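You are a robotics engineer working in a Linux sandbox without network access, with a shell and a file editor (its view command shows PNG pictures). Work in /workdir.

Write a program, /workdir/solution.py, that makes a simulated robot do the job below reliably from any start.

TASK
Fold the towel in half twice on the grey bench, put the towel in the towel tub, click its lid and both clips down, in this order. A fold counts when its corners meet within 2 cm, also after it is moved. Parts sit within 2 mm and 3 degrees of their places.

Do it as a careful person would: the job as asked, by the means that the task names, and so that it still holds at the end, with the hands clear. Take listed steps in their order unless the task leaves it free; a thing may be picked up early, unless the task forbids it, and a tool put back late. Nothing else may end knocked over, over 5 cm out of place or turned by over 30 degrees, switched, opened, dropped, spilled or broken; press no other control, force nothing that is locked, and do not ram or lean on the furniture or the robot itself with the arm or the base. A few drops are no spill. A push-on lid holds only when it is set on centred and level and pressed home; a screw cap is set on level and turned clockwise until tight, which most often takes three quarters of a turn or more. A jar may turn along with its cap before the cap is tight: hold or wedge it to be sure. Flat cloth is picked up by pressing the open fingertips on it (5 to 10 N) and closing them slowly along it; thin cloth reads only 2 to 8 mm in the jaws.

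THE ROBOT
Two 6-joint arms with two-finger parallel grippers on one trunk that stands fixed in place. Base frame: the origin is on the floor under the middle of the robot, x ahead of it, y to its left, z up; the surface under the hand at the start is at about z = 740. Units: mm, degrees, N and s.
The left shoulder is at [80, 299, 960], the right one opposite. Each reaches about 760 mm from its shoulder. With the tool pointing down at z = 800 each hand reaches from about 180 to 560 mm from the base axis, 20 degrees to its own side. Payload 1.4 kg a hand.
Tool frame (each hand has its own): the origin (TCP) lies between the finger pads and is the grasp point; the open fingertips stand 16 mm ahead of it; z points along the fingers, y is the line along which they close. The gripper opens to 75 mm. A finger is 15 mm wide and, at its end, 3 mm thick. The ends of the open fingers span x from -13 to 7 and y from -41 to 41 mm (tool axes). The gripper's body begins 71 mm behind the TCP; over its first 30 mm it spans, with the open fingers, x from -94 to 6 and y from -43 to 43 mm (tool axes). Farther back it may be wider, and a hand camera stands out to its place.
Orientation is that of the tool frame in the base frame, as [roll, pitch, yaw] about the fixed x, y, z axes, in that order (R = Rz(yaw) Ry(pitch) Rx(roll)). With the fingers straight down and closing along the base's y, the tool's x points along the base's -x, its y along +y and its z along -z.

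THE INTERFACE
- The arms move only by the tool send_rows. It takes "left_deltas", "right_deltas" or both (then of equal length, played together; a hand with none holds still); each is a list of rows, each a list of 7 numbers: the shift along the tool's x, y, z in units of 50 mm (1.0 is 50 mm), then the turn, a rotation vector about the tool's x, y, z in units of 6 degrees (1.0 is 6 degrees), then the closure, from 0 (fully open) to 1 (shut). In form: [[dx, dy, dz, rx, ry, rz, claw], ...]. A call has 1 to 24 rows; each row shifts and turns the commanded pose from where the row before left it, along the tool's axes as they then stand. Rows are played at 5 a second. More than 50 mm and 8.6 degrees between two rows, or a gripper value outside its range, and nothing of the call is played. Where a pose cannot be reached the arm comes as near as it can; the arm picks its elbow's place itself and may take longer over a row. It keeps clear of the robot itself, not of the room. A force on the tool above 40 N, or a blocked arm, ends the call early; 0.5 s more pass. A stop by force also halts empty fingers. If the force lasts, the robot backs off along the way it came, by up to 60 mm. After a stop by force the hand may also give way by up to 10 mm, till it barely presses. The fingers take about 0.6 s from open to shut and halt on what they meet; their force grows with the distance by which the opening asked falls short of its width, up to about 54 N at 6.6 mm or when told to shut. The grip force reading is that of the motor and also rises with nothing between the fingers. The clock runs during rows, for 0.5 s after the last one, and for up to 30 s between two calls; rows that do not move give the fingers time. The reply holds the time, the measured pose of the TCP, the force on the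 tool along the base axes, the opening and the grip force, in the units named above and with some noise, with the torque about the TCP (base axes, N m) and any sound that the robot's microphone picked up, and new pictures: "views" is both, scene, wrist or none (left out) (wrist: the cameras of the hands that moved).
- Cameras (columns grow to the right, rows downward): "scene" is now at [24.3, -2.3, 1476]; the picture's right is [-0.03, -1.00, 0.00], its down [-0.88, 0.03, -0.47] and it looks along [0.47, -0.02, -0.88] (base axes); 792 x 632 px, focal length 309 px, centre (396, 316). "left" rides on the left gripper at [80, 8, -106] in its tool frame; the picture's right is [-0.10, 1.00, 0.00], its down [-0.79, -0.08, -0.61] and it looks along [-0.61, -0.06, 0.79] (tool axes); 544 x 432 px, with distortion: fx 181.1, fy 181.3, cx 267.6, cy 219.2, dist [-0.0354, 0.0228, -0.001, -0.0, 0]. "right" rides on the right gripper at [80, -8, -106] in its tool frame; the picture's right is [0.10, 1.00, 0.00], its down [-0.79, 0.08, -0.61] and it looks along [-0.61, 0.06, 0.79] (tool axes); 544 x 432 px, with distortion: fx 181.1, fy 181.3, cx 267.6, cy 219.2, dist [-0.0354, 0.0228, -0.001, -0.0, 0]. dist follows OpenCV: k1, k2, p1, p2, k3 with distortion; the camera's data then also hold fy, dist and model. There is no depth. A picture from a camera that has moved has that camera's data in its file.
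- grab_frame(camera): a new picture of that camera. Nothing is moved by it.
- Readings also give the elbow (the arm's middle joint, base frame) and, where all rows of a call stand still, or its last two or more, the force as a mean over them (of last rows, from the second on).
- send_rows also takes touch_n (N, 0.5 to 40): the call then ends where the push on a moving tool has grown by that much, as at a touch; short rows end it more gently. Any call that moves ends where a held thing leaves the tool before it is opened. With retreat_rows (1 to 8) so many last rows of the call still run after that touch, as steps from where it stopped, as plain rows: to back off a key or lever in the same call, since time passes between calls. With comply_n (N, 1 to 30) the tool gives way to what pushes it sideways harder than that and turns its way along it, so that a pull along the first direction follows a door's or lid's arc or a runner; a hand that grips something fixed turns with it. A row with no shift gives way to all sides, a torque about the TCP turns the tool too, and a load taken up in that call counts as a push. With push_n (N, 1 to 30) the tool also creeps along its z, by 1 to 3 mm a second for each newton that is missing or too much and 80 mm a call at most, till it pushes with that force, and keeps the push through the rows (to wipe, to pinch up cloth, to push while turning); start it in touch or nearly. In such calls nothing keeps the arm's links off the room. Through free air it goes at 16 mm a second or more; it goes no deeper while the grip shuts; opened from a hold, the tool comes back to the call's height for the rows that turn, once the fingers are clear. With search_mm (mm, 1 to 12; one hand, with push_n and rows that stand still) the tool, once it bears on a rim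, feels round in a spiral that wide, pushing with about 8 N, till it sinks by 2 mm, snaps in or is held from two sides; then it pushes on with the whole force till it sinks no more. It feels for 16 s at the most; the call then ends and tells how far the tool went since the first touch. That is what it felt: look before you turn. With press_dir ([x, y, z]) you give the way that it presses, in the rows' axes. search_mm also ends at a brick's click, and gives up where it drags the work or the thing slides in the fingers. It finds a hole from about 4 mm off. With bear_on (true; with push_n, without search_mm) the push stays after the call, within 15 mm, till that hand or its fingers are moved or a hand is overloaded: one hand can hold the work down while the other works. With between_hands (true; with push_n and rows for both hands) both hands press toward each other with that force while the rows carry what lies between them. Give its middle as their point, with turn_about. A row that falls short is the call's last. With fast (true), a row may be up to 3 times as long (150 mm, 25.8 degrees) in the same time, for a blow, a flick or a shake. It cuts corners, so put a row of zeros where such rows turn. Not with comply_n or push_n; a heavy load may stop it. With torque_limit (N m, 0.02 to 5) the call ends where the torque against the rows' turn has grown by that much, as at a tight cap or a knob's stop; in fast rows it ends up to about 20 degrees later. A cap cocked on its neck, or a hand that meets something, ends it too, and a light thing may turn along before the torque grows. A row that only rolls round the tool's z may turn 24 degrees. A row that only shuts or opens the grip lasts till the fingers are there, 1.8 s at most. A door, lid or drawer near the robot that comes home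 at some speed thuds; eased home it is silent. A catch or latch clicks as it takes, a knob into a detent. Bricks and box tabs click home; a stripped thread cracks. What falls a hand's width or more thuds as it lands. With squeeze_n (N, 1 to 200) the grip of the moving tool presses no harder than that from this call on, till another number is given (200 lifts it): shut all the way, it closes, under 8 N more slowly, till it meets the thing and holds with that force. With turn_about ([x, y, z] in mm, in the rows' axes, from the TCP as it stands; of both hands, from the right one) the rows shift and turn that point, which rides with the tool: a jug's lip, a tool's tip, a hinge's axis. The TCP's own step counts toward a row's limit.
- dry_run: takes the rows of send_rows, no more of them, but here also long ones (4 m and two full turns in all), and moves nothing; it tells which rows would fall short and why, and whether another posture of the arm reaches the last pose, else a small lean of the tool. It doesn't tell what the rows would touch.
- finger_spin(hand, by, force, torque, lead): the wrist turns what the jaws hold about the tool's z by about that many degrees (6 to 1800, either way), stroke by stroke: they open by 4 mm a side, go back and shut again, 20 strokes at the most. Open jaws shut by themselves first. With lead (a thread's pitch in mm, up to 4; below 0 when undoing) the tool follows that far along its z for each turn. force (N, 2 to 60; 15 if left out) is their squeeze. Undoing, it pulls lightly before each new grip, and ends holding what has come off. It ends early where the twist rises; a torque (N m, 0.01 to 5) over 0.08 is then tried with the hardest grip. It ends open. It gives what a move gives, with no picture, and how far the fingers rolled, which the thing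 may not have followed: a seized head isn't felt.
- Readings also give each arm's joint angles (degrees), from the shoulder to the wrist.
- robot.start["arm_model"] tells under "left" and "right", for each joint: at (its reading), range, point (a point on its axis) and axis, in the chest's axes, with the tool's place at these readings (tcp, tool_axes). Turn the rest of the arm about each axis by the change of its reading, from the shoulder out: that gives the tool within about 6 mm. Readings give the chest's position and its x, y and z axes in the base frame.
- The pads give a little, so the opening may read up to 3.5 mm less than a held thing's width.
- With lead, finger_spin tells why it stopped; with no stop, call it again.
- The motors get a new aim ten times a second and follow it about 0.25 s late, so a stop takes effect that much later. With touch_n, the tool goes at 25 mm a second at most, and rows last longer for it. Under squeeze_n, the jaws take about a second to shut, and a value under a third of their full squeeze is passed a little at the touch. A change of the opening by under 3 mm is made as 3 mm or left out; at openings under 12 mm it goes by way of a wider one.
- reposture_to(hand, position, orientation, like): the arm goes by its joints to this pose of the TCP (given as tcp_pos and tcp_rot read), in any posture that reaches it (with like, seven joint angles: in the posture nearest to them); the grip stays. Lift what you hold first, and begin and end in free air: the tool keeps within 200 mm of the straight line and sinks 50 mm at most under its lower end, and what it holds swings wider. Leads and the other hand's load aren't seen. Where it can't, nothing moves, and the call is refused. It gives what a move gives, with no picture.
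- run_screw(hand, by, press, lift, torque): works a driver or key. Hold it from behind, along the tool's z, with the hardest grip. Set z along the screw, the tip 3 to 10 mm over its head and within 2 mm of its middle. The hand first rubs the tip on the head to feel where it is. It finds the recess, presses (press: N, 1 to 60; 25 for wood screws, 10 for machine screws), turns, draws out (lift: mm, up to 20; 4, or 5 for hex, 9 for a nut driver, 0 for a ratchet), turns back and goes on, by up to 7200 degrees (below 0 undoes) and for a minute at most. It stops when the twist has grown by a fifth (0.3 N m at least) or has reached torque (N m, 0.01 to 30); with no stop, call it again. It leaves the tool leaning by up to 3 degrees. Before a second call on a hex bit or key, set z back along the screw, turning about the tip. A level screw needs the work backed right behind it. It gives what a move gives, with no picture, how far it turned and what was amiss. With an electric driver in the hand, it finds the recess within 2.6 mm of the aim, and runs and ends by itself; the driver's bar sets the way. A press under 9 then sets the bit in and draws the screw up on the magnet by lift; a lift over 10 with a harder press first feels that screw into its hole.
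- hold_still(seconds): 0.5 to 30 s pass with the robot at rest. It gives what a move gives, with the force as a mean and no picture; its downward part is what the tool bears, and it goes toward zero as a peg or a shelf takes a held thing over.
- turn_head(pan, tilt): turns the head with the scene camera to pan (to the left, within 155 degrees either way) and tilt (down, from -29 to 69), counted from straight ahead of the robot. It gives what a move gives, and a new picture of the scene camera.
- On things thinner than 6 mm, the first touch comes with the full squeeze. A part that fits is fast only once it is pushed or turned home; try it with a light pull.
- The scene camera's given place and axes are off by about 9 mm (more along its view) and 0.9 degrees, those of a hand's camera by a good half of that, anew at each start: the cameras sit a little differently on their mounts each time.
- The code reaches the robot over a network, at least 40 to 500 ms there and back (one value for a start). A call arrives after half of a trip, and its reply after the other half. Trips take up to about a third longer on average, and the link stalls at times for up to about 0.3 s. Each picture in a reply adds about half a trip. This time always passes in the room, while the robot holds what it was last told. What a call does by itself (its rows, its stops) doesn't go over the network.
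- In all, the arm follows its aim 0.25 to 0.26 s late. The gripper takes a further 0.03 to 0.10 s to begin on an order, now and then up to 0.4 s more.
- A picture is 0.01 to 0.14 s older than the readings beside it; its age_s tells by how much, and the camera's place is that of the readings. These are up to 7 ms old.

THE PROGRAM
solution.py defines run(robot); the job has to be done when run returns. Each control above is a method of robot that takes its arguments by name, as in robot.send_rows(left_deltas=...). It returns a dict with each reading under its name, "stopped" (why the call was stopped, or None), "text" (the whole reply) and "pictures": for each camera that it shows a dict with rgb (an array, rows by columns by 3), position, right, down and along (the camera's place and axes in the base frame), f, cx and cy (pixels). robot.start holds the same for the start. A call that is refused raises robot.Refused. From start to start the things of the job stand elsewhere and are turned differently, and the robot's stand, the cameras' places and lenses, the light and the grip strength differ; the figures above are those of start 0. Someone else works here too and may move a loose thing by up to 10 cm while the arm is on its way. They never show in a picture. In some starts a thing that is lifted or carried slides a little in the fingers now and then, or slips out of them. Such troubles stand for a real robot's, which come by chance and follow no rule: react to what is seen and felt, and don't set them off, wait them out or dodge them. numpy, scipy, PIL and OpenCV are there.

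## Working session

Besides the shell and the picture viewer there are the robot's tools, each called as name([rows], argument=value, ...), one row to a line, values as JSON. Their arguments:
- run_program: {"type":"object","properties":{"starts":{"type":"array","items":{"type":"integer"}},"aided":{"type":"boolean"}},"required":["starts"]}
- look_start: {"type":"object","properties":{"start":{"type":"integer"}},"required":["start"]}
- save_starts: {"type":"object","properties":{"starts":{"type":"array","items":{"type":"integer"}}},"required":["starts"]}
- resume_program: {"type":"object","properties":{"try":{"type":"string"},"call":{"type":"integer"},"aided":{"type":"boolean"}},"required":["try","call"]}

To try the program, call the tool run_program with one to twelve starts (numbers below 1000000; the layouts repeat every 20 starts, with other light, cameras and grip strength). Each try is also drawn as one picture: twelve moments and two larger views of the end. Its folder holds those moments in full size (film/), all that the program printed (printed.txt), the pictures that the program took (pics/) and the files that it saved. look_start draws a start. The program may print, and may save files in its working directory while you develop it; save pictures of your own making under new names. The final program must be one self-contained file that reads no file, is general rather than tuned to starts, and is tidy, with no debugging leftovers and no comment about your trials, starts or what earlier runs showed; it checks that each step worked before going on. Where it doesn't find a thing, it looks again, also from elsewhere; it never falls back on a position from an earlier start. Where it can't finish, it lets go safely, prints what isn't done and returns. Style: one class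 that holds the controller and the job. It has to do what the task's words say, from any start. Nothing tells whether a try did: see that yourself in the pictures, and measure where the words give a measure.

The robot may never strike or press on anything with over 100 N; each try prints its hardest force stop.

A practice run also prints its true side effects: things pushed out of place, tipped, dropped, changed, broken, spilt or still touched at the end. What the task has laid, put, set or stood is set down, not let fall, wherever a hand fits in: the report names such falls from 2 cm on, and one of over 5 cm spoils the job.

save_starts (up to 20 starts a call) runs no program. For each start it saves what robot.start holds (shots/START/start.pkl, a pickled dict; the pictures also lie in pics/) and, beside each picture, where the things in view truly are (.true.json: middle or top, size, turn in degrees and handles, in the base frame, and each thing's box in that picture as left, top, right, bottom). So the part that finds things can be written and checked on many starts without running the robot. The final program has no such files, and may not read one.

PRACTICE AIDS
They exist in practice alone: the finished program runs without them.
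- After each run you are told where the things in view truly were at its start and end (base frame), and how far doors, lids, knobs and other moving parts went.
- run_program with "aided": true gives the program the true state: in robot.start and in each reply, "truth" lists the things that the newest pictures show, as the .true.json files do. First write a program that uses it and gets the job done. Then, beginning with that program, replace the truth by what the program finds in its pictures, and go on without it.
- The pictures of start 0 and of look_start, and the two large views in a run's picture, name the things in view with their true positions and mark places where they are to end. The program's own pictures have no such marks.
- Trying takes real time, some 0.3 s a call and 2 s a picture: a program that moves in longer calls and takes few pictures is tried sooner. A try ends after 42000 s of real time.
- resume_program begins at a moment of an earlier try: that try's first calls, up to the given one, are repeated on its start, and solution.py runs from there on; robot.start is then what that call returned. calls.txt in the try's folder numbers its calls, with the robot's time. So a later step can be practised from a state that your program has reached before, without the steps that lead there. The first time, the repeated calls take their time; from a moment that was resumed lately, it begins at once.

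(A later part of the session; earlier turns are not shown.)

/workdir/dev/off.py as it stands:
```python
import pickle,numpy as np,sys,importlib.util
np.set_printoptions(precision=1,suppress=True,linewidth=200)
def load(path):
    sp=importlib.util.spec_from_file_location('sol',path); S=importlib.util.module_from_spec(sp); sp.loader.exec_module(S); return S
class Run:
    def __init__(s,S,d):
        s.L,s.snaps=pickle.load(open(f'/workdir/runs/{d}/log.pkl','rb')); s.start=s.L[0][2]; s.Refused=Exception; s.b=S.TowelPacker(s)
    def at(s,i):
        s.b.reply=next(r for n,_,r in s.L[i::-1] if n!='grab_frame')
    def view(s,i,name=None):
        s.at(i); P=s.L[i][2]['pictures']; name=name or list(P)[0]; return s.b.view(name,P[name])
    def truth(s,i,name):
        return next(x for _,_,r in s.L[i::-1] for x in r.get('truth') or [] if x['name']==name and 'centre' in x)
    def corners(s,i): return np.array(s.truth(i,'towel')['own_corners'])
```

run_program(starts=[240,241,242,244,245,246,247,249,250,253,258,259], aided=true)

```text
start 240: the program ran to its end; ended at 261 s after 121 calls; force stops 0; side effects: none; picture: runs/053_start240/film.png
truly, at the start (base frame, mm): towel middle [389.0, -105.0, 742.0], its own corners [[247.0, -282.0, 743.0], [527.0, -281.0, 741.0], [538.0, 70.0, 741.0], [243.0, 71.0, 741.0]], 95% lying open; grey bench top [469.0, 350.0, 740.0], turned -90.0 degrees; towel tub top [608.0, 284.0, 744.0], turned -103.0 degrees; towel tub middle [608.0, 284.0, 769.0], turned -103.0 degrees; blue tub lid middle [340.0, 230.0, 758.0], turned 95.0 degrees; left tub clip middle [352.0, 98.0, 754.0], turned to 99.8 degrees (shut 0.0, open 100.0); right tub clip middle [328.0, 362.0, 754.0], turned to 99.8 degrees (shut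 0.0, open 100.0); crumpled t-shirt middle [372.0, 545.0, 770.0], its own corners (two of the hem, then the upper outer ends) [[295.0, 565.0, 742.0], [361.0, 516.0, 744.0], [360.0, 459.0, 741.0], [317.0, 634.0, 741.0]], the middle of its top edge [471.0, 520.0, 749.0], 18% lying open
truly, at the end (base frame, mm): grey bench top [469.0, 350.0, 740.0], turned -90.0 degrees; towel tub middle [606.0, 280.0, 769.0], turned -102.0 degrees; blue tub lid middle [606.0, 280.0, 808.0], turned 78.0 degrees; crumpled t-shirt middle [372.0, 545.0, 770.0], its own corners (two of the hem, then the upper outer ends) [[295.0, 565.0, 742.0], [361.0, 516.0, 744.0], [360.0, 459.0, 741.0], [317.0, 634.0, 741.0]], the middle of its top edge [471.0, 520.0, 749.0], 18% lying open; folded orange t-shirt middle [372.0, 835.0, 771.0], turned -89.0 degrees; folded orange t-shirt middle [381.0, 828.0, 750.0], turned -91.0 degrees
truly, parts that move: left tub clip turns from 0 (shut) to 100 (open) degrees: 99.8 at the start, -0 to 99.8 on the way, -0 at the end; right tub clip turns from 0 (shut) to 100 (open) degrees: 99.8 at the start, -0 to 99.8 on the way, -0 at the end
The towel lies folded in the tub, and the lid and both clips are down.

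start 241: the program ran to its end; ended at 275 s after 120 calls; force stops 0; side effects: none; picture: runs/053_start241/film.png
truly, at the start (base frame, mm): towel middle [389.0, -105.0, 742.0], its own corners [[247.0, -282.0, 743.0], [527.0, -281.0, 741.0], [538.0, 70.0, 741.0], [243.0, 71.0, 741.0]], 95% lying open; grey bench top [469.0, 350.0, 740.0], turned -90.0 degrees; towel tub top [600.0, 241.0, 744.0], turned -95.0 degrees; towel tub middle [600.0, 241.0, 769.0], turned -95.0 degrees; blue tub lid middle [337.0, 254.0, 758.0], turned -92.0 degrees; right tub clip middle [333.0, 121.0, 754.0], turned to 99.9 degrees (shut 0.0, open 100.0); left tub clip middle [340.0, 386.0, 754.0], turned to 99.9 degrees (shut 0.0, open 100.0); crumpled t-shirt middle [372.0, 545.0, 770.0], its own corners (two of the hem, then the upper outer ends) [[295.0, 565.0, 742.0], [361.0, 516.0, 744.0], [360.0, 459.0, 741.0], [317.0, 634.0, 741.0]], the middle of its top edge [471.0, 520.0, 749.0], 18% lying open
truly, at the end (base frame, mm): grey bench top [469.0, 350.0, 740.0], turned -90.0 degrees; towel tub middle [596.0, 237.0, 769.0], turned -94.0 degrees; blue tub lid middle [596.0, 237.0, 808.0], turned -94.0 degrees; crumpled t-shirt middle [372.0, 545.0, 770.0], its own corners (two of the hem, then the upper outer ends) [[295.0, 565.0, 742.0], [361.0, 516.0, 744.0], [360.0, 459.0, 741.0], [317.0, 634.0, 741.0]], the middle of its top edge [471.0, 520.0, 749.0], 18% lying open; folded orange t-shirt middle [372.0, 835.0, 771.0], turned -89.0 degrees; folded orange t-shirt middle [381.0, 828.0, 750.0], turned -91.0 degrees; left tub clip middle [605.0, 358.0, 785.0], turned to -0.0 degrees (shut 0.0, open 100.0)
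truly, parts that move: right tub clip turns from 0 (shut) to 100 (open) degrees: 99.9 at the start, -0 to 99.9 on the way, -0 at the end; left tub clip turns from 0 (shut) to 100 (open) degrees: 99.9 at the start, -0 to 99.9 on the way, -0 at the end
The towel lies folded in the tub, and the lid and both clips are down.

start 242: the program ran to its end; ended at 65 s after 31 calls; force stops 0; side effects: none; picture: runs/053_start242/film.png
truly, at the start (base frame, mm): towel middle [339.0, -205.0, 742.0], its own corners [[197.0, -382.0, 743.0], [477.0, -381.0, 741.0], [488.0, -30.0, 741.0], [193.0, -29.0, 741.0]], 95% lying open; grey bench top [419.0, 250.0, 740.0], turned -90.0 degrees; towel tub top [569.0, 120.0, 744.0], turned 92.0 degrees; towel tub middle [569.0, 120.0, 769.0], turned 92.0 degrees; blue tub lid middle [284.0, 181.0, 758.0], turned -87.0 degrees; crumpled t-shirt middle [322.0, 445.0, 770.0], its own corners (two of the hem, then the upper outer ends) [[245.0, 465.0, 742.0], [311.0, 416.0, 744.0], [310.0, 359.0, 741.0], [267.0, 534.0, 741.0]], the middle of its top edge [421.0, 420.0, 749.0], 18% lying open; left tub clip middle [278.0, 313.0, 754.0], turned to 99.9 degrees (shut 0.0, open 100.0); right tub clip middle [290.0, 49.0, 754.0], turned to 99.9 degrees (shut 0.0, open 100.0); folded orange t-shirt middle [322.0, 735.0, 771.0], turned -89.0 degrees; folded orange t-shirt middle [331.0, 728.0, 750.0], turned -91.0 degrees
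truly, at the end (base frame, mm): towel middle [413.0, -216.0, 741.0], its own corners [[291.0, -406.0, 743.0], [573.0, -379.0, 741.0], [539.0, -22.0, 741.0], [249.0, -56.0, 741.0]], 98% lying open; grey bench top [419.0, 250.0, 740.0], turned -90.0 degrees; towel tub top [569.0, 120.0, 744.0], turned 92.0 degrees; towel tub middle [569.0, 120.0, 769.0], turned 92.0 degrees; blue tub lid middle [284.0, 181.0, 758.0], turned -87.0 degrees; crumpled t-shirt middle [322.0, 445.0, 770.0], its own corners (two of the hem, then the upper outer ends) [[245.0, 465.0, 742.0], [311.0, 416.0, 744.0], [310.0, 359.0, 741.0], [267.0, 534.0, 741.0]], the middle of its top edge [421.0, 420.0, 749.0], 18% lying open; folded orange t-shirt middle [322.0, 735.0, 771.0], turned -89.0 degrees; folded orange t-shirt middle [331.0, 728.0, 750.0], turned -91.0 degrees; left tub clip middle [278.0, 313.0, 754.0], turned to 99.9 degrees (shut 0.0, open 100.0)
truly, parts that move: left tub clip turns from 0 (shut) to 100 (open) degrees: 99.9 at the start, 99.9 to 99.9 on the way, 99.9 at the end; right tub clip turns from 0 (shut) to 100 (open) degrees: 99.9 at the start, 99.9 to 99.9 on the way, 99.9 at the end
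Stopped: the right hand cannot reach [ 399. -347.  791.]. Not done: fold the towel once, fold it again, put it in the tub, click the lid on, click both clips down, slide the tub back.

start 244: the program ran to its end; ended at 318 s after 147 calls; force stops 0; side effects: none; picture: runs/053_start244/film.png
truly, at the start (base frame, mm): towel middle [389.0, -155.0, 742.0], its own corners [[247.0, -332.0, 743.0], [527.0, -331.0, 741.0], [538.0, 20.0, 741.0], [243.0, 21.0, 741.0]], 95% lying open; grey bench top [469.0, 300.0, 740.0], turned -90.0 degrees; towel tub top [599.0, 161.0, 744.0], turned 96.0 degrees; towel tub middle [599.0, 161.0, 769.0], turned 96.0 degrees; blue tub lid middle [336.0, 170.0, 758.0], turned -86.0 degrees; crumpled t-shirt middle [372.0, 495.0, 770.0], its own corners (two of the hem, then the upper outer ends) [[295.0, 515.0, 742.0], [361.0, 466.0, 744.0], [360.0, 409.0, 741.0], [317.0, 584.0, 741.0]], the middle of its top edge [471.0, 470.0, 749.0], 18% lying open; right tub clip middle [345.0, 38.0, 754.0], turned to 99.9 degrees (shut 0.0, open 100.0); left tub clip middle [328.0, 303.0, 754.0], turned to 99.9 degrees (shut 0.0, open 100.0); folded orange t-shirt middle [372.0, 785.0, 771.0], turned -89.0 degrees; folded orange t-shirt middle [381.0, 778.0, 750.0], turned -91.0 degrees
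truly, at the end (base frame, mm): grey bench top [469.0, 300.0, 740.0], turned -90.0 degrees; towel tub middle [585.0, 158.0, 769.0], turned 97.0 degrees; blue tub lid middle [585.0, 158.0, 808.0], turned -83.0 degrees; crumpled t-shirt middle [372.0, 495.0, 770.0], its own corners (two of the hem, then the upper outer ends) [[295.0, 515.0, 742.0], [361.0, 466.0, 744.0], [360.0, 409.0, 741.0], [317.0, 584.0, 741.0]], the middle of its top edge [471.0, 470.0, 749.0], 18% lying open; folded orange t-shirt middle [372.0, 785.0, 771.0], turned -89.0 degrees; folded orange t-shirt middle [381.0, 778.0, 750.0], turned -91.0 degrees
truly, parts that move: right tub clip turns from 0 (shut) to 100 (open) degrees: 99.9 at the start, -0 to 99.9 on the way, -0 at the end; left tub clip turns from 0 (shut) to 100 (open) degrees: 99.9 at the start, -0 to 99.9 on the way, -0 at the end
The towel lies folded in the tub, and the lid and both clips are down.

start 245: the program ran to its end; ended at 269 s after 124 calls; force stops 0; side effects: none; picture: runs/053_start245/film.png
truly, at the start (base frame, mm): towel middle [407.0, -41.0, 742.0], its own corners [[253.0, -208.0, 743.0], [532.0, -227.0, 741.0], [568.0, 123.0, 741.0], [273.0, 145.0, 741.0]], 94% lying open; grey bench top [519.0, 400.0, 740.0], turned -90.0 degrees; towel tub top [672.0, 378.0, 744.0], turned -8.0 degrees; towel tub middle [672.0, 378.0, 769.0], turned -8.0 degrees; blue tub lid middle [380.0, 329.0, 758.0], turned -95.0 degrees; right tub clip middle [369.0, 197.0, 754.0], turned to 99.9 degrees (shut 0.0, open 100.0); left tub clip middle [391.0, 461.0, 754.0], turned to 99.9 degrees (shut 0.0, open 100.0); crumpled t-shirt middle [422.0, 595.0, 770.0], its own corners (two of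 the hem, then the upper outer ends) [[345.0, 615.0, 742.0], [411.0, 566.0, 744.0], [410.0, 509.0, 741.0], [367.0, 684.0, 741.0]], the middle of its top edge [521.0, 570.0, 749.0], 18% lying open
truly, at the end (base frame, mm): grey bench top [519.0, 400.0, 740.0], turned -90.0 degrees; towel tub middle [662.0, 375.0, 769.0], turned -9.0 degrees; blue tub lid middle [662.0, 375.0, 808.0], turned -9.0 degrees; crumpled t-shirt middle [422.0, 595.0, 770.0], its own corners (two of the hem, then the upper outer ends) [[345.0, 615.0, 742.0], [411.0, 566.0, 744.0], [410.0, 509.0, 741.0], [367.0, 684.0, 741.0]], the middle of its top edge [521.0, 570.0, 749.0], 18% lying open; left tub clip middle [543.0, 395.0, 785.0], turned to -0.0 degrees (shut 0.0, open 100.0); folded orange t-shirt middle [422.0, 885.0, 771.0], turned -89.0 degrees; folded orange t-shirt middle [431.0, 878.0, 750.0], turned -91.0 degrees
truly, parts that move: right tub clip turns from 0 (shut) to 100 (open) degrees: 99.9 at the start, -0 to 99.9 on the way, -0 at the end; left tub clip turns from 0 (shut) to 100 (open) degrees: 99.9 at the start, -0 to 99.9 on the way, -0 at the end; mailer front wall turns from 90 (shut) to 0 (open) degrees: 0 at the start, 0 to 0 on the way, 0 at the end
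The towel lies folded in the tub, and the lid and both clips are down.

start 246: the program ran to its end; ended at 316 s after 139 calls; force stops 0; side effects: none; picture: runs/053_start246/film.png
truly, at the start (base frame, mm): towel middle [389.0, -155.0, 742.0], its own corners [[247.0, -332.0, 743.0], [527.0, -331.0, 741.0], [538.0, 20.0, 741.0], [243.0, 21.0, 741.0]], 95% lying open; grey bench top [469.0, 300.0, 740.0], turned -90.0 degrees; towel tub top [614.0, 160.0, 744.0], turned 168.0 degrees; towel tub middle [614.0, 160.0, 769.0], turned 168.0 degrees; blue tub lid middle [332.0, 173.0, 758.0], turned -92.0 degrees; left tub clip middle [337.0, 305.0, 754.0], turned to 99.9 degrees (shut 0.0, open 100.0); right tub clip middle [327.0, 40.0, 754.0], turned to 99.9 degrees (shut 0.0, open 100.0); crumpled t-shirt middle [372.0, 495.0, 770.0], its own corners (two of the hem, then the upper outer ends) [[295.0, 515.0, 742.0], [361.0, 466.0, 744.0], [360.0, 409.0, 741.0], [317.0, 584.0, 741.0]], the middle of its top edge [471.0, 470.0, 749.0], 18% lying open
truly, at the end (base frame, mm): grey bench top [469.0, 300.0, 740.0], turned -90.0 degrees; towel tub middle [605.0, 154.0, 769.0], turned 167.0 degrees; blue tub lid middle [605.0, 154.0, 808.0], turned -12.0 degrees; crumpled t-shirt middle [372.0, 495.0, 770.0], its own corners (two of the hem, then the upper outer ends) [[295.0, 515.0, 742.0], [361.0, 466.0, 744.0], [360.0, 409.0, 741.0], [317.0, 584.0, 741.0]], the middle of its top edge [471.0, 470.0, 749.0], 18% lying open; folded orange t-shirt middle [372.0, 785.0, 771.0], turned -89.0 degrees; folded orange t-shirt middle [381.0, 778.0, 750.0], turned -91.0 degrees
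truly, parts that move: left tub clip turns from 0 (shut) to 100 (open) degrees: 99.9 at the start, -0 to 99.9 on the way, -0 at the end; right tub clip turns from 0 (shut) to 100 (open) degrees: 99.9 at the start, -0 to 99.9 on the way, -0 at the end
The towel lies folded in the tub, and the lid and both clips are down.

start 247: the program ran to its end; ended at 280 s after 131 calls; force stops 0; side effects: none; picture: runs/053_start247/film.png
truly, at the start (base frame, mm): towel middle [389.0, -155.0, 742.0], its own corners [[247.0, -332.0, 743.0], [527.0, -331.0, 741.0], [538.0, 20.0, 741.0], [243.0, 21.0, 741.0]], 95% lying open; grey bench top [469.0, 300.0, 740.0], turned -90.0 degrees; towel tub top [595.0, 138.0, 744.0], turned -3.0 degrees; towel tub middle [595.0, 138.0, 769.0], turned -3.0 degrees; blue tub lid middle [339.0, 156.0, 758.0], turned -94.0 degrees; right tub clip middle [331.0, 24.0, 754.0], turned to 99.9 degrees (shut 0.0, open 100.0); left tub clip middle [347.0, 289.0, 754.0], turned to 99.9 degrees (shut 0.0, open 100.0); crumpled t-shirt middle [372.0, 495.0, 770.0], its own corners (two of the hem, then the upper outer ends) [[295.0, 515.0, 742.0], [361.0, 466.0, 744.0], [360.0, 409.0, 741.0], [317.0, 584.0, 741.0]], the middle of its top edge [471.0, 470.0, 749.0], 18% lying open
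truly, at the end (base frame, mm): grey bench top [469.0, 300.0, 740.0], turned -90.0 degrees; towel tub middle [578.0, 136.0, 769.0], turned -3.0 degrees; blue tub lid middle [578.0, 136.0, 808.0], turned -3.0 degrees; crumpled t-shirt middle [372.0, 495.0, 770.0], its own corners (two of the hem, then the upper outer ends) [[295.0, 515.0, 742.0], [361.0, 466.0, 744.0], [360.0, 409.0, 741.0], [317.0, 584.0, 741.0]], the middle of its top edge [471.0, 470.0, 749.0], 18% lying open; folded orange t-shirt middle [372.0, 785.0, 771.0], turned -89.0 degrees; folded orange t-shirt middle [381.0, 778.0, 750.0], turned -91.0 degrees
truly, parts that move: right tub clip turns from 0 (shut) to 100 (open) degrees: 99.9 at the start, -0 to 99.9 on the way, -0 at the end; left tub clip turns from 0 (shut) to 100 (open) degrees: 99.9 at the start, -0 to 99.9 on the way, -0 at the end
The towel lies folded in the tub, and the lid and both clips are down.

start 249: the program ran to its end; ended at 311 s after 147 calls; force stops 0; side effects: none; picture: runs/053_start249/film.png
truly, at the start (base frame, mm): towel middle [477.0, -39.0, 742.0], its own corners [[327.0, -210.0, 743.0], [607.0, -221.0, 741.0], [634.0, 129.0, 741.0], [339.0, 143.0, 741.0]], 94% lying open; grey bench top [519.0, 400.0, 740.0], turned -90.0 degrees; towel tub top [657.0, 331.0, 744.0], turned -100.0 degrees; towel tub middle [657.0, 331.0, 769.0], turned -100.0 degrees; blue tub lid middle [384.0, 353.0, 758.0], turned -88.0 degrees; right tub clip middle [388.0, 221.0, 754.0], turned to 99.9 degrees (shut 0.0, open 100.0); left tub clip middle [380.0, 486.0, 754.0], turned to 99.9 degrees (shut 0.0, open 100.0); crumpled t-shirt middle [422.0, 595.0, 770.0], its own corners (two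 of the hem, then the upper outer ends) [[345.0, 615.0, 742.0], [411.0, 566.0, 744.0], [410.0, 509.0, 741.0], [367.0, 684.0, 741.0]], the middle of its top edge [521.0, 570.0, 749.0], 18% lying open
truly, at the end (base frame, mm): grey bench top [519.0, 400.0, 740.0], turned -90.0 degrees; towel tub middle [662.0, 315.0, 769.0], turned -102.0 degrees; blue tub lid middle [662.0, 315.0, 808.0], turned -102.0 degrees; crumpled t-shirt middle [422.0, 595.0, 770.0], its own corners (two of the hem, then the upper outer ends) [[345.0, 615.0, 742.0], [411.0, 566.0, 744.0], [410.0, 509.0, 741.0], [367.0, 684.0, 741.0]], the middle of its top edge [521.0, 570.0, 749.0], 18% lying open; folded orange t-shirt middle [422.0, 885.0, 771.0], turned -89.0 degrees; folded orange t-shirt middle [431.0, 878.0, 750.0], turned -91.0 degrees
truly, parts that move: right tub clip turns from 0 (shut) to 100 (open) degrees: 99.9 at the start, 0 to 99.9 on the way, -0 at the end; left tub clip turns from 0 (shut) to 100 (open) degrees: 99.9 at the start, -0 to 99.9 on the way, -0 at the end; mailer right front ear turns from 90 (shut) to 0 (open) degrees: -0 at the start, -0 to -0 on the way, -0 at the end; mailer front wall turns from 90 (shut) to 0 (open) degrees: 0 at the start, 0 to 0 on the way, 0 at the end
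The towel lies folded in the tub, and the lid and both clips are down.

start 250: the program ran to its end; ended at 724 s after 278 calls; force stops 1, the hardest at 40 N; side effects: none; picture: runs/053_start250/film.png
truly, at the start (base frame, mm): towel middle [401.0, -167.0, 742.0], its own corners [[258.0, -343.0, 743.0], [539.0, -343.0, 741.0], [550.0, 8.0, 741.0], [255.0, 10.0, 741.0]], 93% lying open; grey bench top [469.0, 300.0, 740.0], turned -90.0 degrees; towel tub top [584.0, 193.0, 744.0], turned 93.0 degrees; towel tub middle [584.0, 193.0, 769.0], turned 93.0 degrees; blue tub lid middle [340.0, 162.0, 758.0], turned -87.0 degrees; crumpled t-shirt middle [372.0, 495.0, 770.0], its own corners (two of the hem, then the upper outer ends) [[295.0, 515.0, 742.0], [361.0, 466.0, 744.0], [360.0, 409.0, 741.0], [317.0, 584.0, 741.0]], the middle of its top edge [471.0, 470.0, 749.0], 18% lying open; right tub clip middle [347.0, 30.0, 754.0], turned to 99.9 degrees (shut 0.0, open 100.0); left tub clip middle [334.0, 294.0, 754.0], turned to 99.9 degrees (shut 0.0, open 100.0); folded orange t-shirt middle [372.0, 785.0, 771.0], turned -89.0 degrees; folded orange t-shirt middle [381.0, 778.0, 750.0], turned -91.0 degrees
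truly, at the end (base frame, mm): grey bench top [469.0, 300.0, 740.0], turned -90.0 degrees; towel tub middle [572.0, 189.0, 769.0], turned 93.0 degrees; blue tub lid middle [572.0, 189.0, 808.0], turned -87.0 degrees; crumpled t-shirt middle [372.0, 495.0, 770.0], its own corners (two of the hem, then the upper outer ends) [[295.0, 515.0, 742.0], [361.0, 466.0, 744.0], [360.0, 409.0, 741.0], [317.0, 584.0, 741.0]], the middle of its top edge [471.0, 470.0, 749.0], 18% lying open; folded orange t-shirt middle [372.0, 785.0, 771.0], turned -89.0 degrees; folded orange t-shirt middle [381.0, 778.0, 750.0], turned -91.0 degrees; left tub clip middle [565.0, 310.0, 785.0], turned to -0.0 degrees (shut 0.0, open 100.0)
truly, parts that move: right tub clip turns from 0 (shut) to 100 (open) degrees: 99.9 at the start, -0 to 99.9 on the way, -0 at the end; left tub clip turns from 0 (shut) to 100 (open) degrees: 99.9 at the start, -0 to 99.9 on the way, -0 at the end
The towel lies folded in the tub, and the lid and both clips are down.

start 253: the program ran to its end; ended at 621 s after 289 calls; force stops 0; side effects: none; picture: runs/053_start253/film.png
truly, at the start (base frame, mm): towel middle [405.0, -31.0, 742.0], its own corners [[252.0, -199.0, 743.0], [532.0, -215.0, 741.0], [564.0, 135.0, 741.0], [270.0, 153.0, 741.0]], 94% lying open; grey bench top [519.0, 400.0, 740.0], turned -90.0 degrees; towel tub top [643.0, 328.0, 744.0], turned -7.0 degrees; towel tub middle [643.0, 328.0, 769.0], turned -7.0 degrees; blue tub lid middle [387.0, 296.0, 758.0], turned -92.0 degrees; right tub clip middle [382.0, 163.0, 754.0], turned to 99.9 degrees (shut 0.0, open 100.0); crumpled t-shirt middle [422.0, 595.0, 770.0], its own corners (two of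 the hem, then the upper outer ends) [[345.0, 615.0, 742.0], [411.0, 566.0, 744.0], [410.0, 509.0, 741.0], [367.0, 684.0, 741.0]], the middle of its top edge [521.0, 570.0, 749.0], 18% lying open; left tub clip middle [392.0, 428.0, 754.0], turned to 99.9 degrees (shut 0.0, open 100.0)
truly, at the end (base frame, mm): grey bench top [519.0, 400.0, 740.0], turned -90.0 degrees; towel tub middle [626.0, 321.0, 769.0], turned -5.0 degrees; blue tub lid middle [626.0, 321.0, 808.0], turned -5.0 degrees; crumpled t-shirt middle [422.0, 595.0, 770.0], its own corners (two of the hem, then the upper outer ends) [[345.0, 615.0, 742.0], [411.0, 566.0, 744.0], [410.0, 509.0, 741.0], [367.0, 684.0, 741.0]], the middle of its top edge [521.0, 570.0, 749.0], 18% lying open; left tub clip middle [506.0, 332.0, 785.0], turned to -0.0 degrees (shut 0.0, open 100.0); folded orange t-shirt middle [422.0, 885.0, 771.0], turned -89.0 degrees; folded orange t-shirt middle [431.0, 878.0, 750.0], turned -91.0 degrees
truly, parts that move: right tub clip turns from 0 (shut) to 100 (open) degrees: 99.9 at the start, -0 to 100 on the way, -0 at the end; left tub clip turns from 0 (shut) to 100 (open) degrees: 99.9 at the start, -0 to 99.9 on the way, -0 at the end; mailer front wall turns from 90 (shut) to 0 (open) degrees: 0 at the start, 0 to 0 on the way, 0 at the end
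The towel lies folded in the tub, and the lid and both clips are down.

start 258: the program ran to its end; ended at 284 s after 131 calls; force stops 0; side effects: none; picture: runs/053_start258/film.png
truly, at the start (base frame, mm): towel middle [460.0, -4.0, 742.0], its own corners [[305.0, -170.0, 743.0], [585.0, -190.0, 741.0], [621.0, 160.0, 741.0], [327.0, 182.0, 741.0]], 94% lying open; grey bench top [519.0, 450.0, 740.0], turned -90.0 degrees; towel tub top [646.0, 409.0, 744.0], turned -101.0 degrees; towel tub middle [646.0, 409.0, 769.0], turned -101.0 degrees; blue tub lid middle [390.0, 349.0, 758.0], turned -89.0 degrees; left tub clip middle [388.0, 482.0, 754.0], turned to 99.9 degrees (shut 0.0, open 100.0); right tub clip middle [392.0, 216.0, 754.0], turned to 99.9 degrees (shut 0.0, open 100.0); crumpled t-shirt middle [422.0, 645.0, 770.0], its own corners (two of the hem, then the upper outer ends) [[345.0, 665.0, 742.0], [411.0, 616.0, 744.0], [410.0, 559.0, 741.0], [367.0, 734.0, 741.0]], the middle of its top edge [521.0, 620.0, 749.0], 18% lying open
truly, at the end (base frame, mm): grey bench top [519.0, 450.0, 740.0], turned -90.0 degrees; towel tub middle [643.0, 403.0, 769.0], turned -101.0 degrees; blue tub lid middle [643.0, 403.0, 808.0], turned -101.0 degrees; crumpled t-shirt middle [422.0, 645.0, 770.0], its own corners (two of the hem, then the upper outer ends) [[345.0, 665.0, 742.0], [411.0, 616.0, 744.0], [410.0, 559.0, 741.0], [367.0, 734.0, 741.0]], the middle of its top edge [521.0, 620.0, 749.0], 18% lying open
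truly, parts that move: left tub clip turns from 0 (shut) to 100 (open) degrees: 99.9 at the start, -0 to 99.9 on the way, -0 at the end; right tub clip turns from 0 (shut) to 100 (open) degrees: 99.9 at the start, -0 to 99.9 on the way, -0 at the end; mailer front wall turns from 90 (shut) to 0 (open) degrees: 0 at the start, 0 to 0 on the way, 0 at the end
The towel lies folded in the tub, and the lid and both clips are down.

start 259: the program ran to its end; ended at 282 s after 130 calls; force stops 0; side effects: none; picture: runs/053_start259/film.png
truly, at the start (base frame, mm): towel middle [370.0, -190.0, 742.0], its own corners [[233.0, -372.0, 743.0], [513.0, -362.0, 741.0], [513.0, -11.0, 741.0], [218.0, -19.0, 741.0]], 94% lying open; grey bench top [469.0, 250.0, 740.0], turned -90.0 degrees; towel tub top [620.0, 154.0, 744.0], turned -92.0 degrees; towel tub middle [620.0, 154.0, 769.0], turned -92.0 degrees; blue tub lid middle [355.0, 149.0, 758.0], turned -92.0 degrees; right tub clip middle [351.0, 17.0, 754.0], turned to 99.9 degrees (shut 0.0, open 100.0); left tub clip middle [359.0, 282.0, 754.0], turned to 99.9 degrees (shut 0.0, open 100.0); crumpled t-shirt middle [372.0, 445.0, 770.0], its own corners (two of the hem, then the upper outer ends) [[295.0, 465.0, 742.0], [361.0, 416.0, 744.0], [360.0, 359.0, 741.0], [317.0, 534.0, 741.0]], the middle of its top edge [471.0, 420.0, 749.0], 18% lying open
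truly, at the end (base frame, mm): grey bench top [469.0, 250.0, 740.0], turned -90.0 degrees; towel tub middle [605.0, 152.0, 769.0], turned -92.0 degrees; blue tub lid middle [605.0, 152.0, 808.0], turned -92.0 degrees; crumpled t-shirt middle [372.0, 445.0, 770.0], its own corners (two of the hem, then the upper outer ends) [[295.0, 465.0, 742.0], [361.0, 416.0, 744.0], [360.0, 359.0, 741.0], [317.0, 534.0, 741.0]], the middle of its top edge [471.0, 420.0, 749.0], 18% lying open; folded orange t-shirt middle [372.0, 735.0, 771.0], turned -89.0 degrees; folded orange t-shirt middle [381.0, 728.0, 750.0], turned -91.0 degrees
truly, parts that move: right tub clip turns from 0 (shut) to 100 (open) degrees: 99.9 at the start, -0 to 99.9 on the way, -0 at the end; left tub clip turns from 0 (shut) to 100 (open) degrees: 99.9 at the start, -0 to 99.9 on the way, -0 at the end
The towel lies folded in the tub, and the lid and both clips are down.
```

```bash
cd /workdir/dev && cat n2.py n5.py | head -60; python3 n2.py 053; python3 n5.py 053; cut -c1-240 ../runs/053_start242/log.txt
```

```text
# new second fold: spreads and offsets of the upper half (ahead = toward the corners, out = toward the hems)
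import sys,re,glob,pickle,numpy as np
from scipy.spatial.distance import pdist
print('start lie | F1 | folded spread (side out) | turned | in tub | end | grips z/opening | slides')
for b in sys.argv[1:]:
  for d in sorted(glob.glob(f'/workdir/runs/{b}_start*'),key=lambda d:int(d.split('start')[1])):
    if not glob.glob(d+'/log.pkl'): continue
    s=int(d.split('start')[1]); L=pickle.load(open(d+'/log.pkl','rb'))[0]; txt=open(d+'/log.txt').read()
    def T(i,n='towel'): return next(x for _,_,r in L[i::-1] for x in r.get('truth') or [] if x['name']==n)
    def I(n): return [int(m) for m in re.findall(r'#(\d+) t\d+ r\d+ %s '%n,txt)]
    if not I('second_fold'): print(s,'-'); continue
    along=s%20 in(5,6,7,8,11,13,14,15); c=np.array(T(I('first_fold')[-1])['own_corners']); k=I('second_fold')[-1]
    o='%4d %s | %2d %2d'%(s,'xa'[along],np.linalg.norm(c[0]-c[1]),np.linalg.norm(c[2]-c[3]))
    for i,M in zip([k,*[i for i in I('slide_folded') if i>k][-1:],*I('lay_packet')[-1:]],(((-1,0),(0,1)),((1,0),(0,-1)),((0,1),(-1,0)) if along else ((1,0),(0,1)))):
        c=np.array(T(i)['own_corners']); h=np.array(M)@(c[0]+c[1]-c[2]-c[3])[:2]/2; o+=' | %2d (%3.0f %3.0f)'%(pdist(c).max(),*h)
    t=T(len(L)-1); o+=' | %2d top %d'%(pdist(np.array(t['own_corners'])).max(),t['top_z']-740)
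    o+=' | '+' '.join('%.0f/%s'%(float(z),w) for z,w in re.findall(r'take_hems +r\(\S+ \S+ (\S+)\) e\d+ o(\S+)',txt) if float(w)<20 and float(z)<17)
    print(o,'|',sum(i<k for i in I('slide_folded'))//2,sum(i>k for i in I('slide_folded'))//2,'pinches',len(re.findall(r'see_pinch \(left \(.*\) \d\.\d',txt)))
# lay-in: corners relative to the fingertips along the laying direction, before and after the release
import sys,re,glob,pickle,numpy as np
from off import *
S=load('/workdir/solution.py')
for b in sys.argv[1:]:
  for d in sorted(glob.glob(f'/workdir/runs/{b}_start*'),key=lambda d:int(d.split('start')[1])):
    if not glob.glob(d+"/log.pkl"): continue
    s=int(d.split("start")[1]); R=Run(S,d.split('/')[-1]); L=R.L; txt=open(d+'/log.txt').read(); B=R.b
    def I(n): return [int(m) for m in re.findall(r'#(\d+) t\d+ r\d+ %s '%n,txt)]
    if not I('lay_packet'): continue
    def T(i,n='towel'): return next(x for _,_,r in L[i::-1] for x in r.get('truth') or [] if x['name']==n)
    ks=I('lay_packet')[-3:]; t=R.truth(ks[-1],'towel tub'); yaw=S.wrapped(t['yaw']+90-45,180)+45; F=S.turned(S.Z*yaw); o=np.r_[t['centre'][:2],740]
    print(s,'yaw %.0f'%yaw)
    for k in ks:
        B.__dict__.update(pickle.loads(R.snaps[k])); R.at(k); tip=(B.pose('right')[0]-o)@F; c=(R.corners(k)-o)@F
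        print('   tip',tip.round().astype(int),'x',c[:,0].round().astype(int),'y',c[:,1].round().astype(int),'z',c[:,2].round().astype(int),'top',int(T(k)['top_z']-740),'drape %.0f'%B.drape)
start lie | F1 | folded spread (side out) | turned | in tub | end | grips z/opening | slides
 240 x |  7  6 | 12 ( -2  -6) | 14 ( -2  -4) |  8 (  0   2) |  9 top 19 | 6/3.0 8/5.0 | 0 1 pinches 1
 241 x |  6  6 |  8 ( -3  -3) | 12 ( -4  -1) |  7 ( -2   1) |  7 top 18 | 4/3.5 7/5.5 | 0 1 pinches 1
242 -
 244 x |  7  6 |  9 (  4  -1) | 12 (  3   0) | 14 (  6   8) | 15 top 19 | 7/3.1 7/4.7 | 0 2 pinches 2
 245 a |  5  7 |  9 ( -0  -7) | 14 ( -1  -6) | 11 ( -2   8) | 11 top 19 | 3/3.2 7/4.8 | 0 1 pinches 1
 246 a |  7  6 |  7 ( -4  -0) | 11 ( -4   0) | 16 ( -6  14) | 16 top 23 | 4/2.9 5/15.1 8/5.0 | 1 3 pinches 1
 247 a |  5  7 | 10 (  4  -2) | 12 (  2   0) | 11 (  3   6) | 12 top 20 | 6/3.1 8/4.7 | 1 1 pinches 1
 249 x |  8  7 | 13 (  0 -10) | 16 ( -1  -9) |  9 ( -1   0) |  9 top 25 | 5/2.7 7/4.8 | 0 1 pinches 1
 250 x | 34  9 | 107 (-16 -78) | 101 (  7  74) | 61 (-26  20) | 61 top 58 | 4/3.5 2/5.4 6/4.0 3/4.5 13/4.5 | 3 6 pinches 3
 253 a |  5  5 | 11 (  0  -4) | 14 ( -0  -2) |  9 ( -1   4) |  9 top 19 | 3/3.0 6/4.8 | 2 1 pinches 7
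 258 x |  9  7 | 12 (  2  -8) | 14 (  1  -7) |  9 (  2   0) |  8 top 19 | 1/2.7 5/4.6 | 0 2 pinches 1
 259 x |  6  8 |  9 (  0  -5) | 10 ( -1  -4) |  7 (  1   1) |  7 top 19 | 4/2.9 5/5.0 | 0 1 pinches 1
240 yaw 1
   tip [ 12 -54 246] x [65 61 60 68] y [-52 -47 -63 -56] z [255 255 255 258] top 259 drape 159
   tip [12 50 22] x [61 58 56 64] y [66 67 42 65] z [28 24 41 30] top 41 drape 159
   tip [13 64 99] x [63 61 59 65] y [78 77 74 77] z [10  5 13 11] top 19 drape 159
241 yaw 0
   tip [ 12 -55 241] x [64 66 65 71] y [-49 -42 -56 -52] z [258 252 257 258] top 258 drape 157
   tip [13 45 20] x [64 66 63 70] y [56 63 38 55] z [34 25 42 34] top 42 drape 157
   tip [13 60 96] x [64 68 66 70] y [78 75 75 76] z [ 9  5 12 10] top 18 drape 157
244 yaw 0
   tip [ 21 -60 241] x [71 69 60 69] y [-42 -38 -62 -51] z [257 257 255 258] top 259 drape 157
   tip [22 44 17] x [66 64 53 64] y [70 72 42 64] z [31 26 43 31] top 43 drape 157
   tip [22 58 96] x [69 69 60 67] y [86 85 77 79] z [10  5 13 10] top 19 drape 157
245 yaw 90
   tip [  5 -54 242] x [66 62 64 70] y [-48 -44 -56 -50] z [249 250 251 251] top 255 drape 157
   tip [10 48 20] x [69 56 66 69] y [53 74 45 47] z [27 26 31 30] top 48 drape 157
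   tip [ 5 69 98] x [67 67 67 70] y [82 82 72 76] z [ 8  5 11  9] top 19 drape 157
246 yaw 91
   tip [ 11 -56 247] x [66 62 72 73] y [-44 -34 -57 -48] z [260 255 251 256] top 261 drape 159
   tip [14 49 18] x [67 64 73 75] y [72 75 61 65] z [28 24 28 24] top 32 drape 159
   tip [ 11  68 100] x [69 69 74 77] y [85 84 70 71] z [12  5 11  9] top 23 drape 159
247 yaw 89
   tip [  7 -65 241] x [66 65 62 68] y [-43 -40 -53 -48] z [259 256 255 257] top 259 drape 158
   tip [10 40 15] x [65 63 60 66] y [70 74 48 65] z [34 27 40 32] top 40 drape 158
   tip [ 7 59 97] x [67 68 62 67] y [86 84 78 80] z [ 9  5 12 10] top 20 drape 158
249 yaw -1
   tip [ 16 -50 246] x [63 55 57 63] y [-46 -43 -56 -53] z [245 247 257 255] top 257 drape 160
   tip [13 58 22] x [58 49 54 58] y [64 68 58 67] z [15 13 32 19] top 32 drape 160
   tip [11 74 96] x [68 61 62 69] y [73 77 73 76] z [ 8  5 11 10] top 25 drape 160
250 yaw 1
   tip [ 15 -57 238] x [ 35 -50  50  36] y [-125 -103 -100 -115] z [189 187 168 173] top 249 drape 155
   tip [19 39 25] x [ 44 -10  45  38] y [-25 -22 -39 -38] z [12  5 17 18] top 60 drape 155
   tip [17 57 97] x [ 47 -10  46  40] y [-20 -22 -43 -39] z [13  5 16 17] top 58 drape 155
253 yaw 90
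   tip [  3 -69 244] x [64 63 65 69] y [-45 -42 -58 -53] z [258 254 257 255] top 258 drape 157
   tip [ 8 33 21] x [61 58 66 67] y [66 67 49 59] z [28 23 32 29] top 35 drape 157
   tip [ 4 53 98] x [63 64 63 66] y [77 75 71 73] z [10  5 13 11] top 19 drape 157
258 yaw 1
   tip [ 14 -57 241] x [66 57 57 63] y [-46 -43 -62 -63] z [246 246 257 256] top 257 drape 158
   tip [14 47 17] x [64 55 57 63] y [57 62 51 57] z [20 15 31 25] top 31 drape 158
   tip [11 59 97] x [65 58 56 63] y [71 71 71 71] z [10  5 12 11] top 20 drape 158
259 yaw 0
   tip [ 10 -54 241] x [63 60 58 64] y [-44 -38 -49 -45] z [252 249 253 254] top 255 drape 156
   tip [13 50 20] x [61 59 58 64] y [69 68 49 63] z [26 22 35 32] top 35 drape 156
   tip [11 66 97] x [63 62 59 64] y [77 75 73 77] z [ 9  5 11 11] top 19 drape 156
#1 t4 r4 park  l(260 560 241) e1 o74.9 r(260 -560 240) e1 o74.9 | d 280 295 353 351 x456 c0(197 -382 743) c3(193 -29.0 741) top 764 tub(569 120 769 92 0) lid(284 181 750 -87 0) clips 100 100
    refine (scene (lid) 0.55)(309 172 -0.00 -0.00 -0.00 93)
    refine (scene (tub) 0.88)(587 115 92)
    refine (left (lid towel) 0.83)(280 176 -0.01 0.00 -0.00 93)
    refine (right (lid towel) 0.98)(282 179 -0.01 -0.00 -0.00 94)
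#3 t10 r11 hover  l(341 -77 54) e4 o38.0 r(345 -345 52) e1 o38.0 | 
    refine (left (towel) 0.53)
    refine (right (towel) 0.60)
    see_side (left 287)
    see_side (right 279)
    find_bench_end ((345 -396 740) 1.0)
#6 t15 r16 drag_towel  l(311 64 109) e2 o38.0 r(457 -266 72) e1 o74.9 | 
#7 t19 r26 drag_towel  r(491 -265 28.8) e2 o74.9 | d 296 295 352 358 x463 c0(222 -390 743) c3(210 -38 741) top 744
#8 t21 r27 drag_towel  r(345 -337 69) e2 o74.9 | 
#9 t25 r30 hover  l(343 -65 52) e1 o38.0 r(363 -337 52) e2 o38.5 | 
    see_side (left 288)
    see_side (right 293)
#12 t28 r38 press  l(357 -68 -1.3) e4 o38.0 r(374 -339 1.3) e2 o38.2 | 
    see_side (left 292)
    see_pinch (left (298 2.1 4.6) 38)
    see_side (right 295)
    see_pinch (right (295 -0.14 3.4) 38)
#15 t32 r53 press  l(358 -68 -1.3) e4 o38.0 | d 296 296 352 358 x463 c0(222 -390 743) c3(209 -38 741) top 744
    see_side (left 292)
    see_pinch (left (299 0.58 4.0) 38)
#17 t37 r82 pinch  l(359 -67 -1.2) e3 o1.8 r(371 -341 1.2) e3 o1.3 | d 250 259 357 358 x442 c0(258 -397 743) c3(224 -41 741) top 760
    see_side (left 256)
    see_pinch (left (263 -2.0 25.1) 1.8)
    see_side (right 250)
    see_pinch (right (254 -14.1 16.7) 1.3)
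#20 t40 r98 release  l(359 -65 49) e3 o55.1 r(373 -342 50) e2 o55.1 | d 259 291 355 359 x452 c0(250 -404 743) c3(201 -52 741) top 761
#21 t42 r99 hover  l(357 -66 48) e3 o39.3 r(375 -341 51) e1 o39.3 | 
    see_side (left 284)
    see_side (right 257)
#24 t46 r104 drag_towel  l(327 74 109) e2 o39.3 r(477 -268 72) e1 o74.9 | 
#25 t51 r114 drag_towel  r(525 -263 27.7) e4 o74.9 | d 283 291 352 358 x457 c0(291 -406 743) c3(249 -56 741) top 754
#26 t52 r115 drag_towel  r(383 -349 68) e3 o74.9 | 
PRINT Stopped: the right hand cannot reach [ 399. -347.  791.]. Not done: fold the towel once, fold it again, put it in the tub, click the lid on, click both clips down, slide the tub back.
#27 t55 r117 release  l(328 75 189) e3 o74.9 | 
#28 t60 r120 park  l(259 561 239) e2 o74.9 | 
#29 t62 r122 release  r(380 -348 148) e3 o74.9 | 
#30 t65 r124 park  r(262 -560 239) e2 o74.9 | 
END d 283 291 352 358 x457 c0(291 -406 743) c3(249 -56 741) top 754 tub(569 120 769 92 0) lid(284 181 750 -87 0) clips 100 100
```

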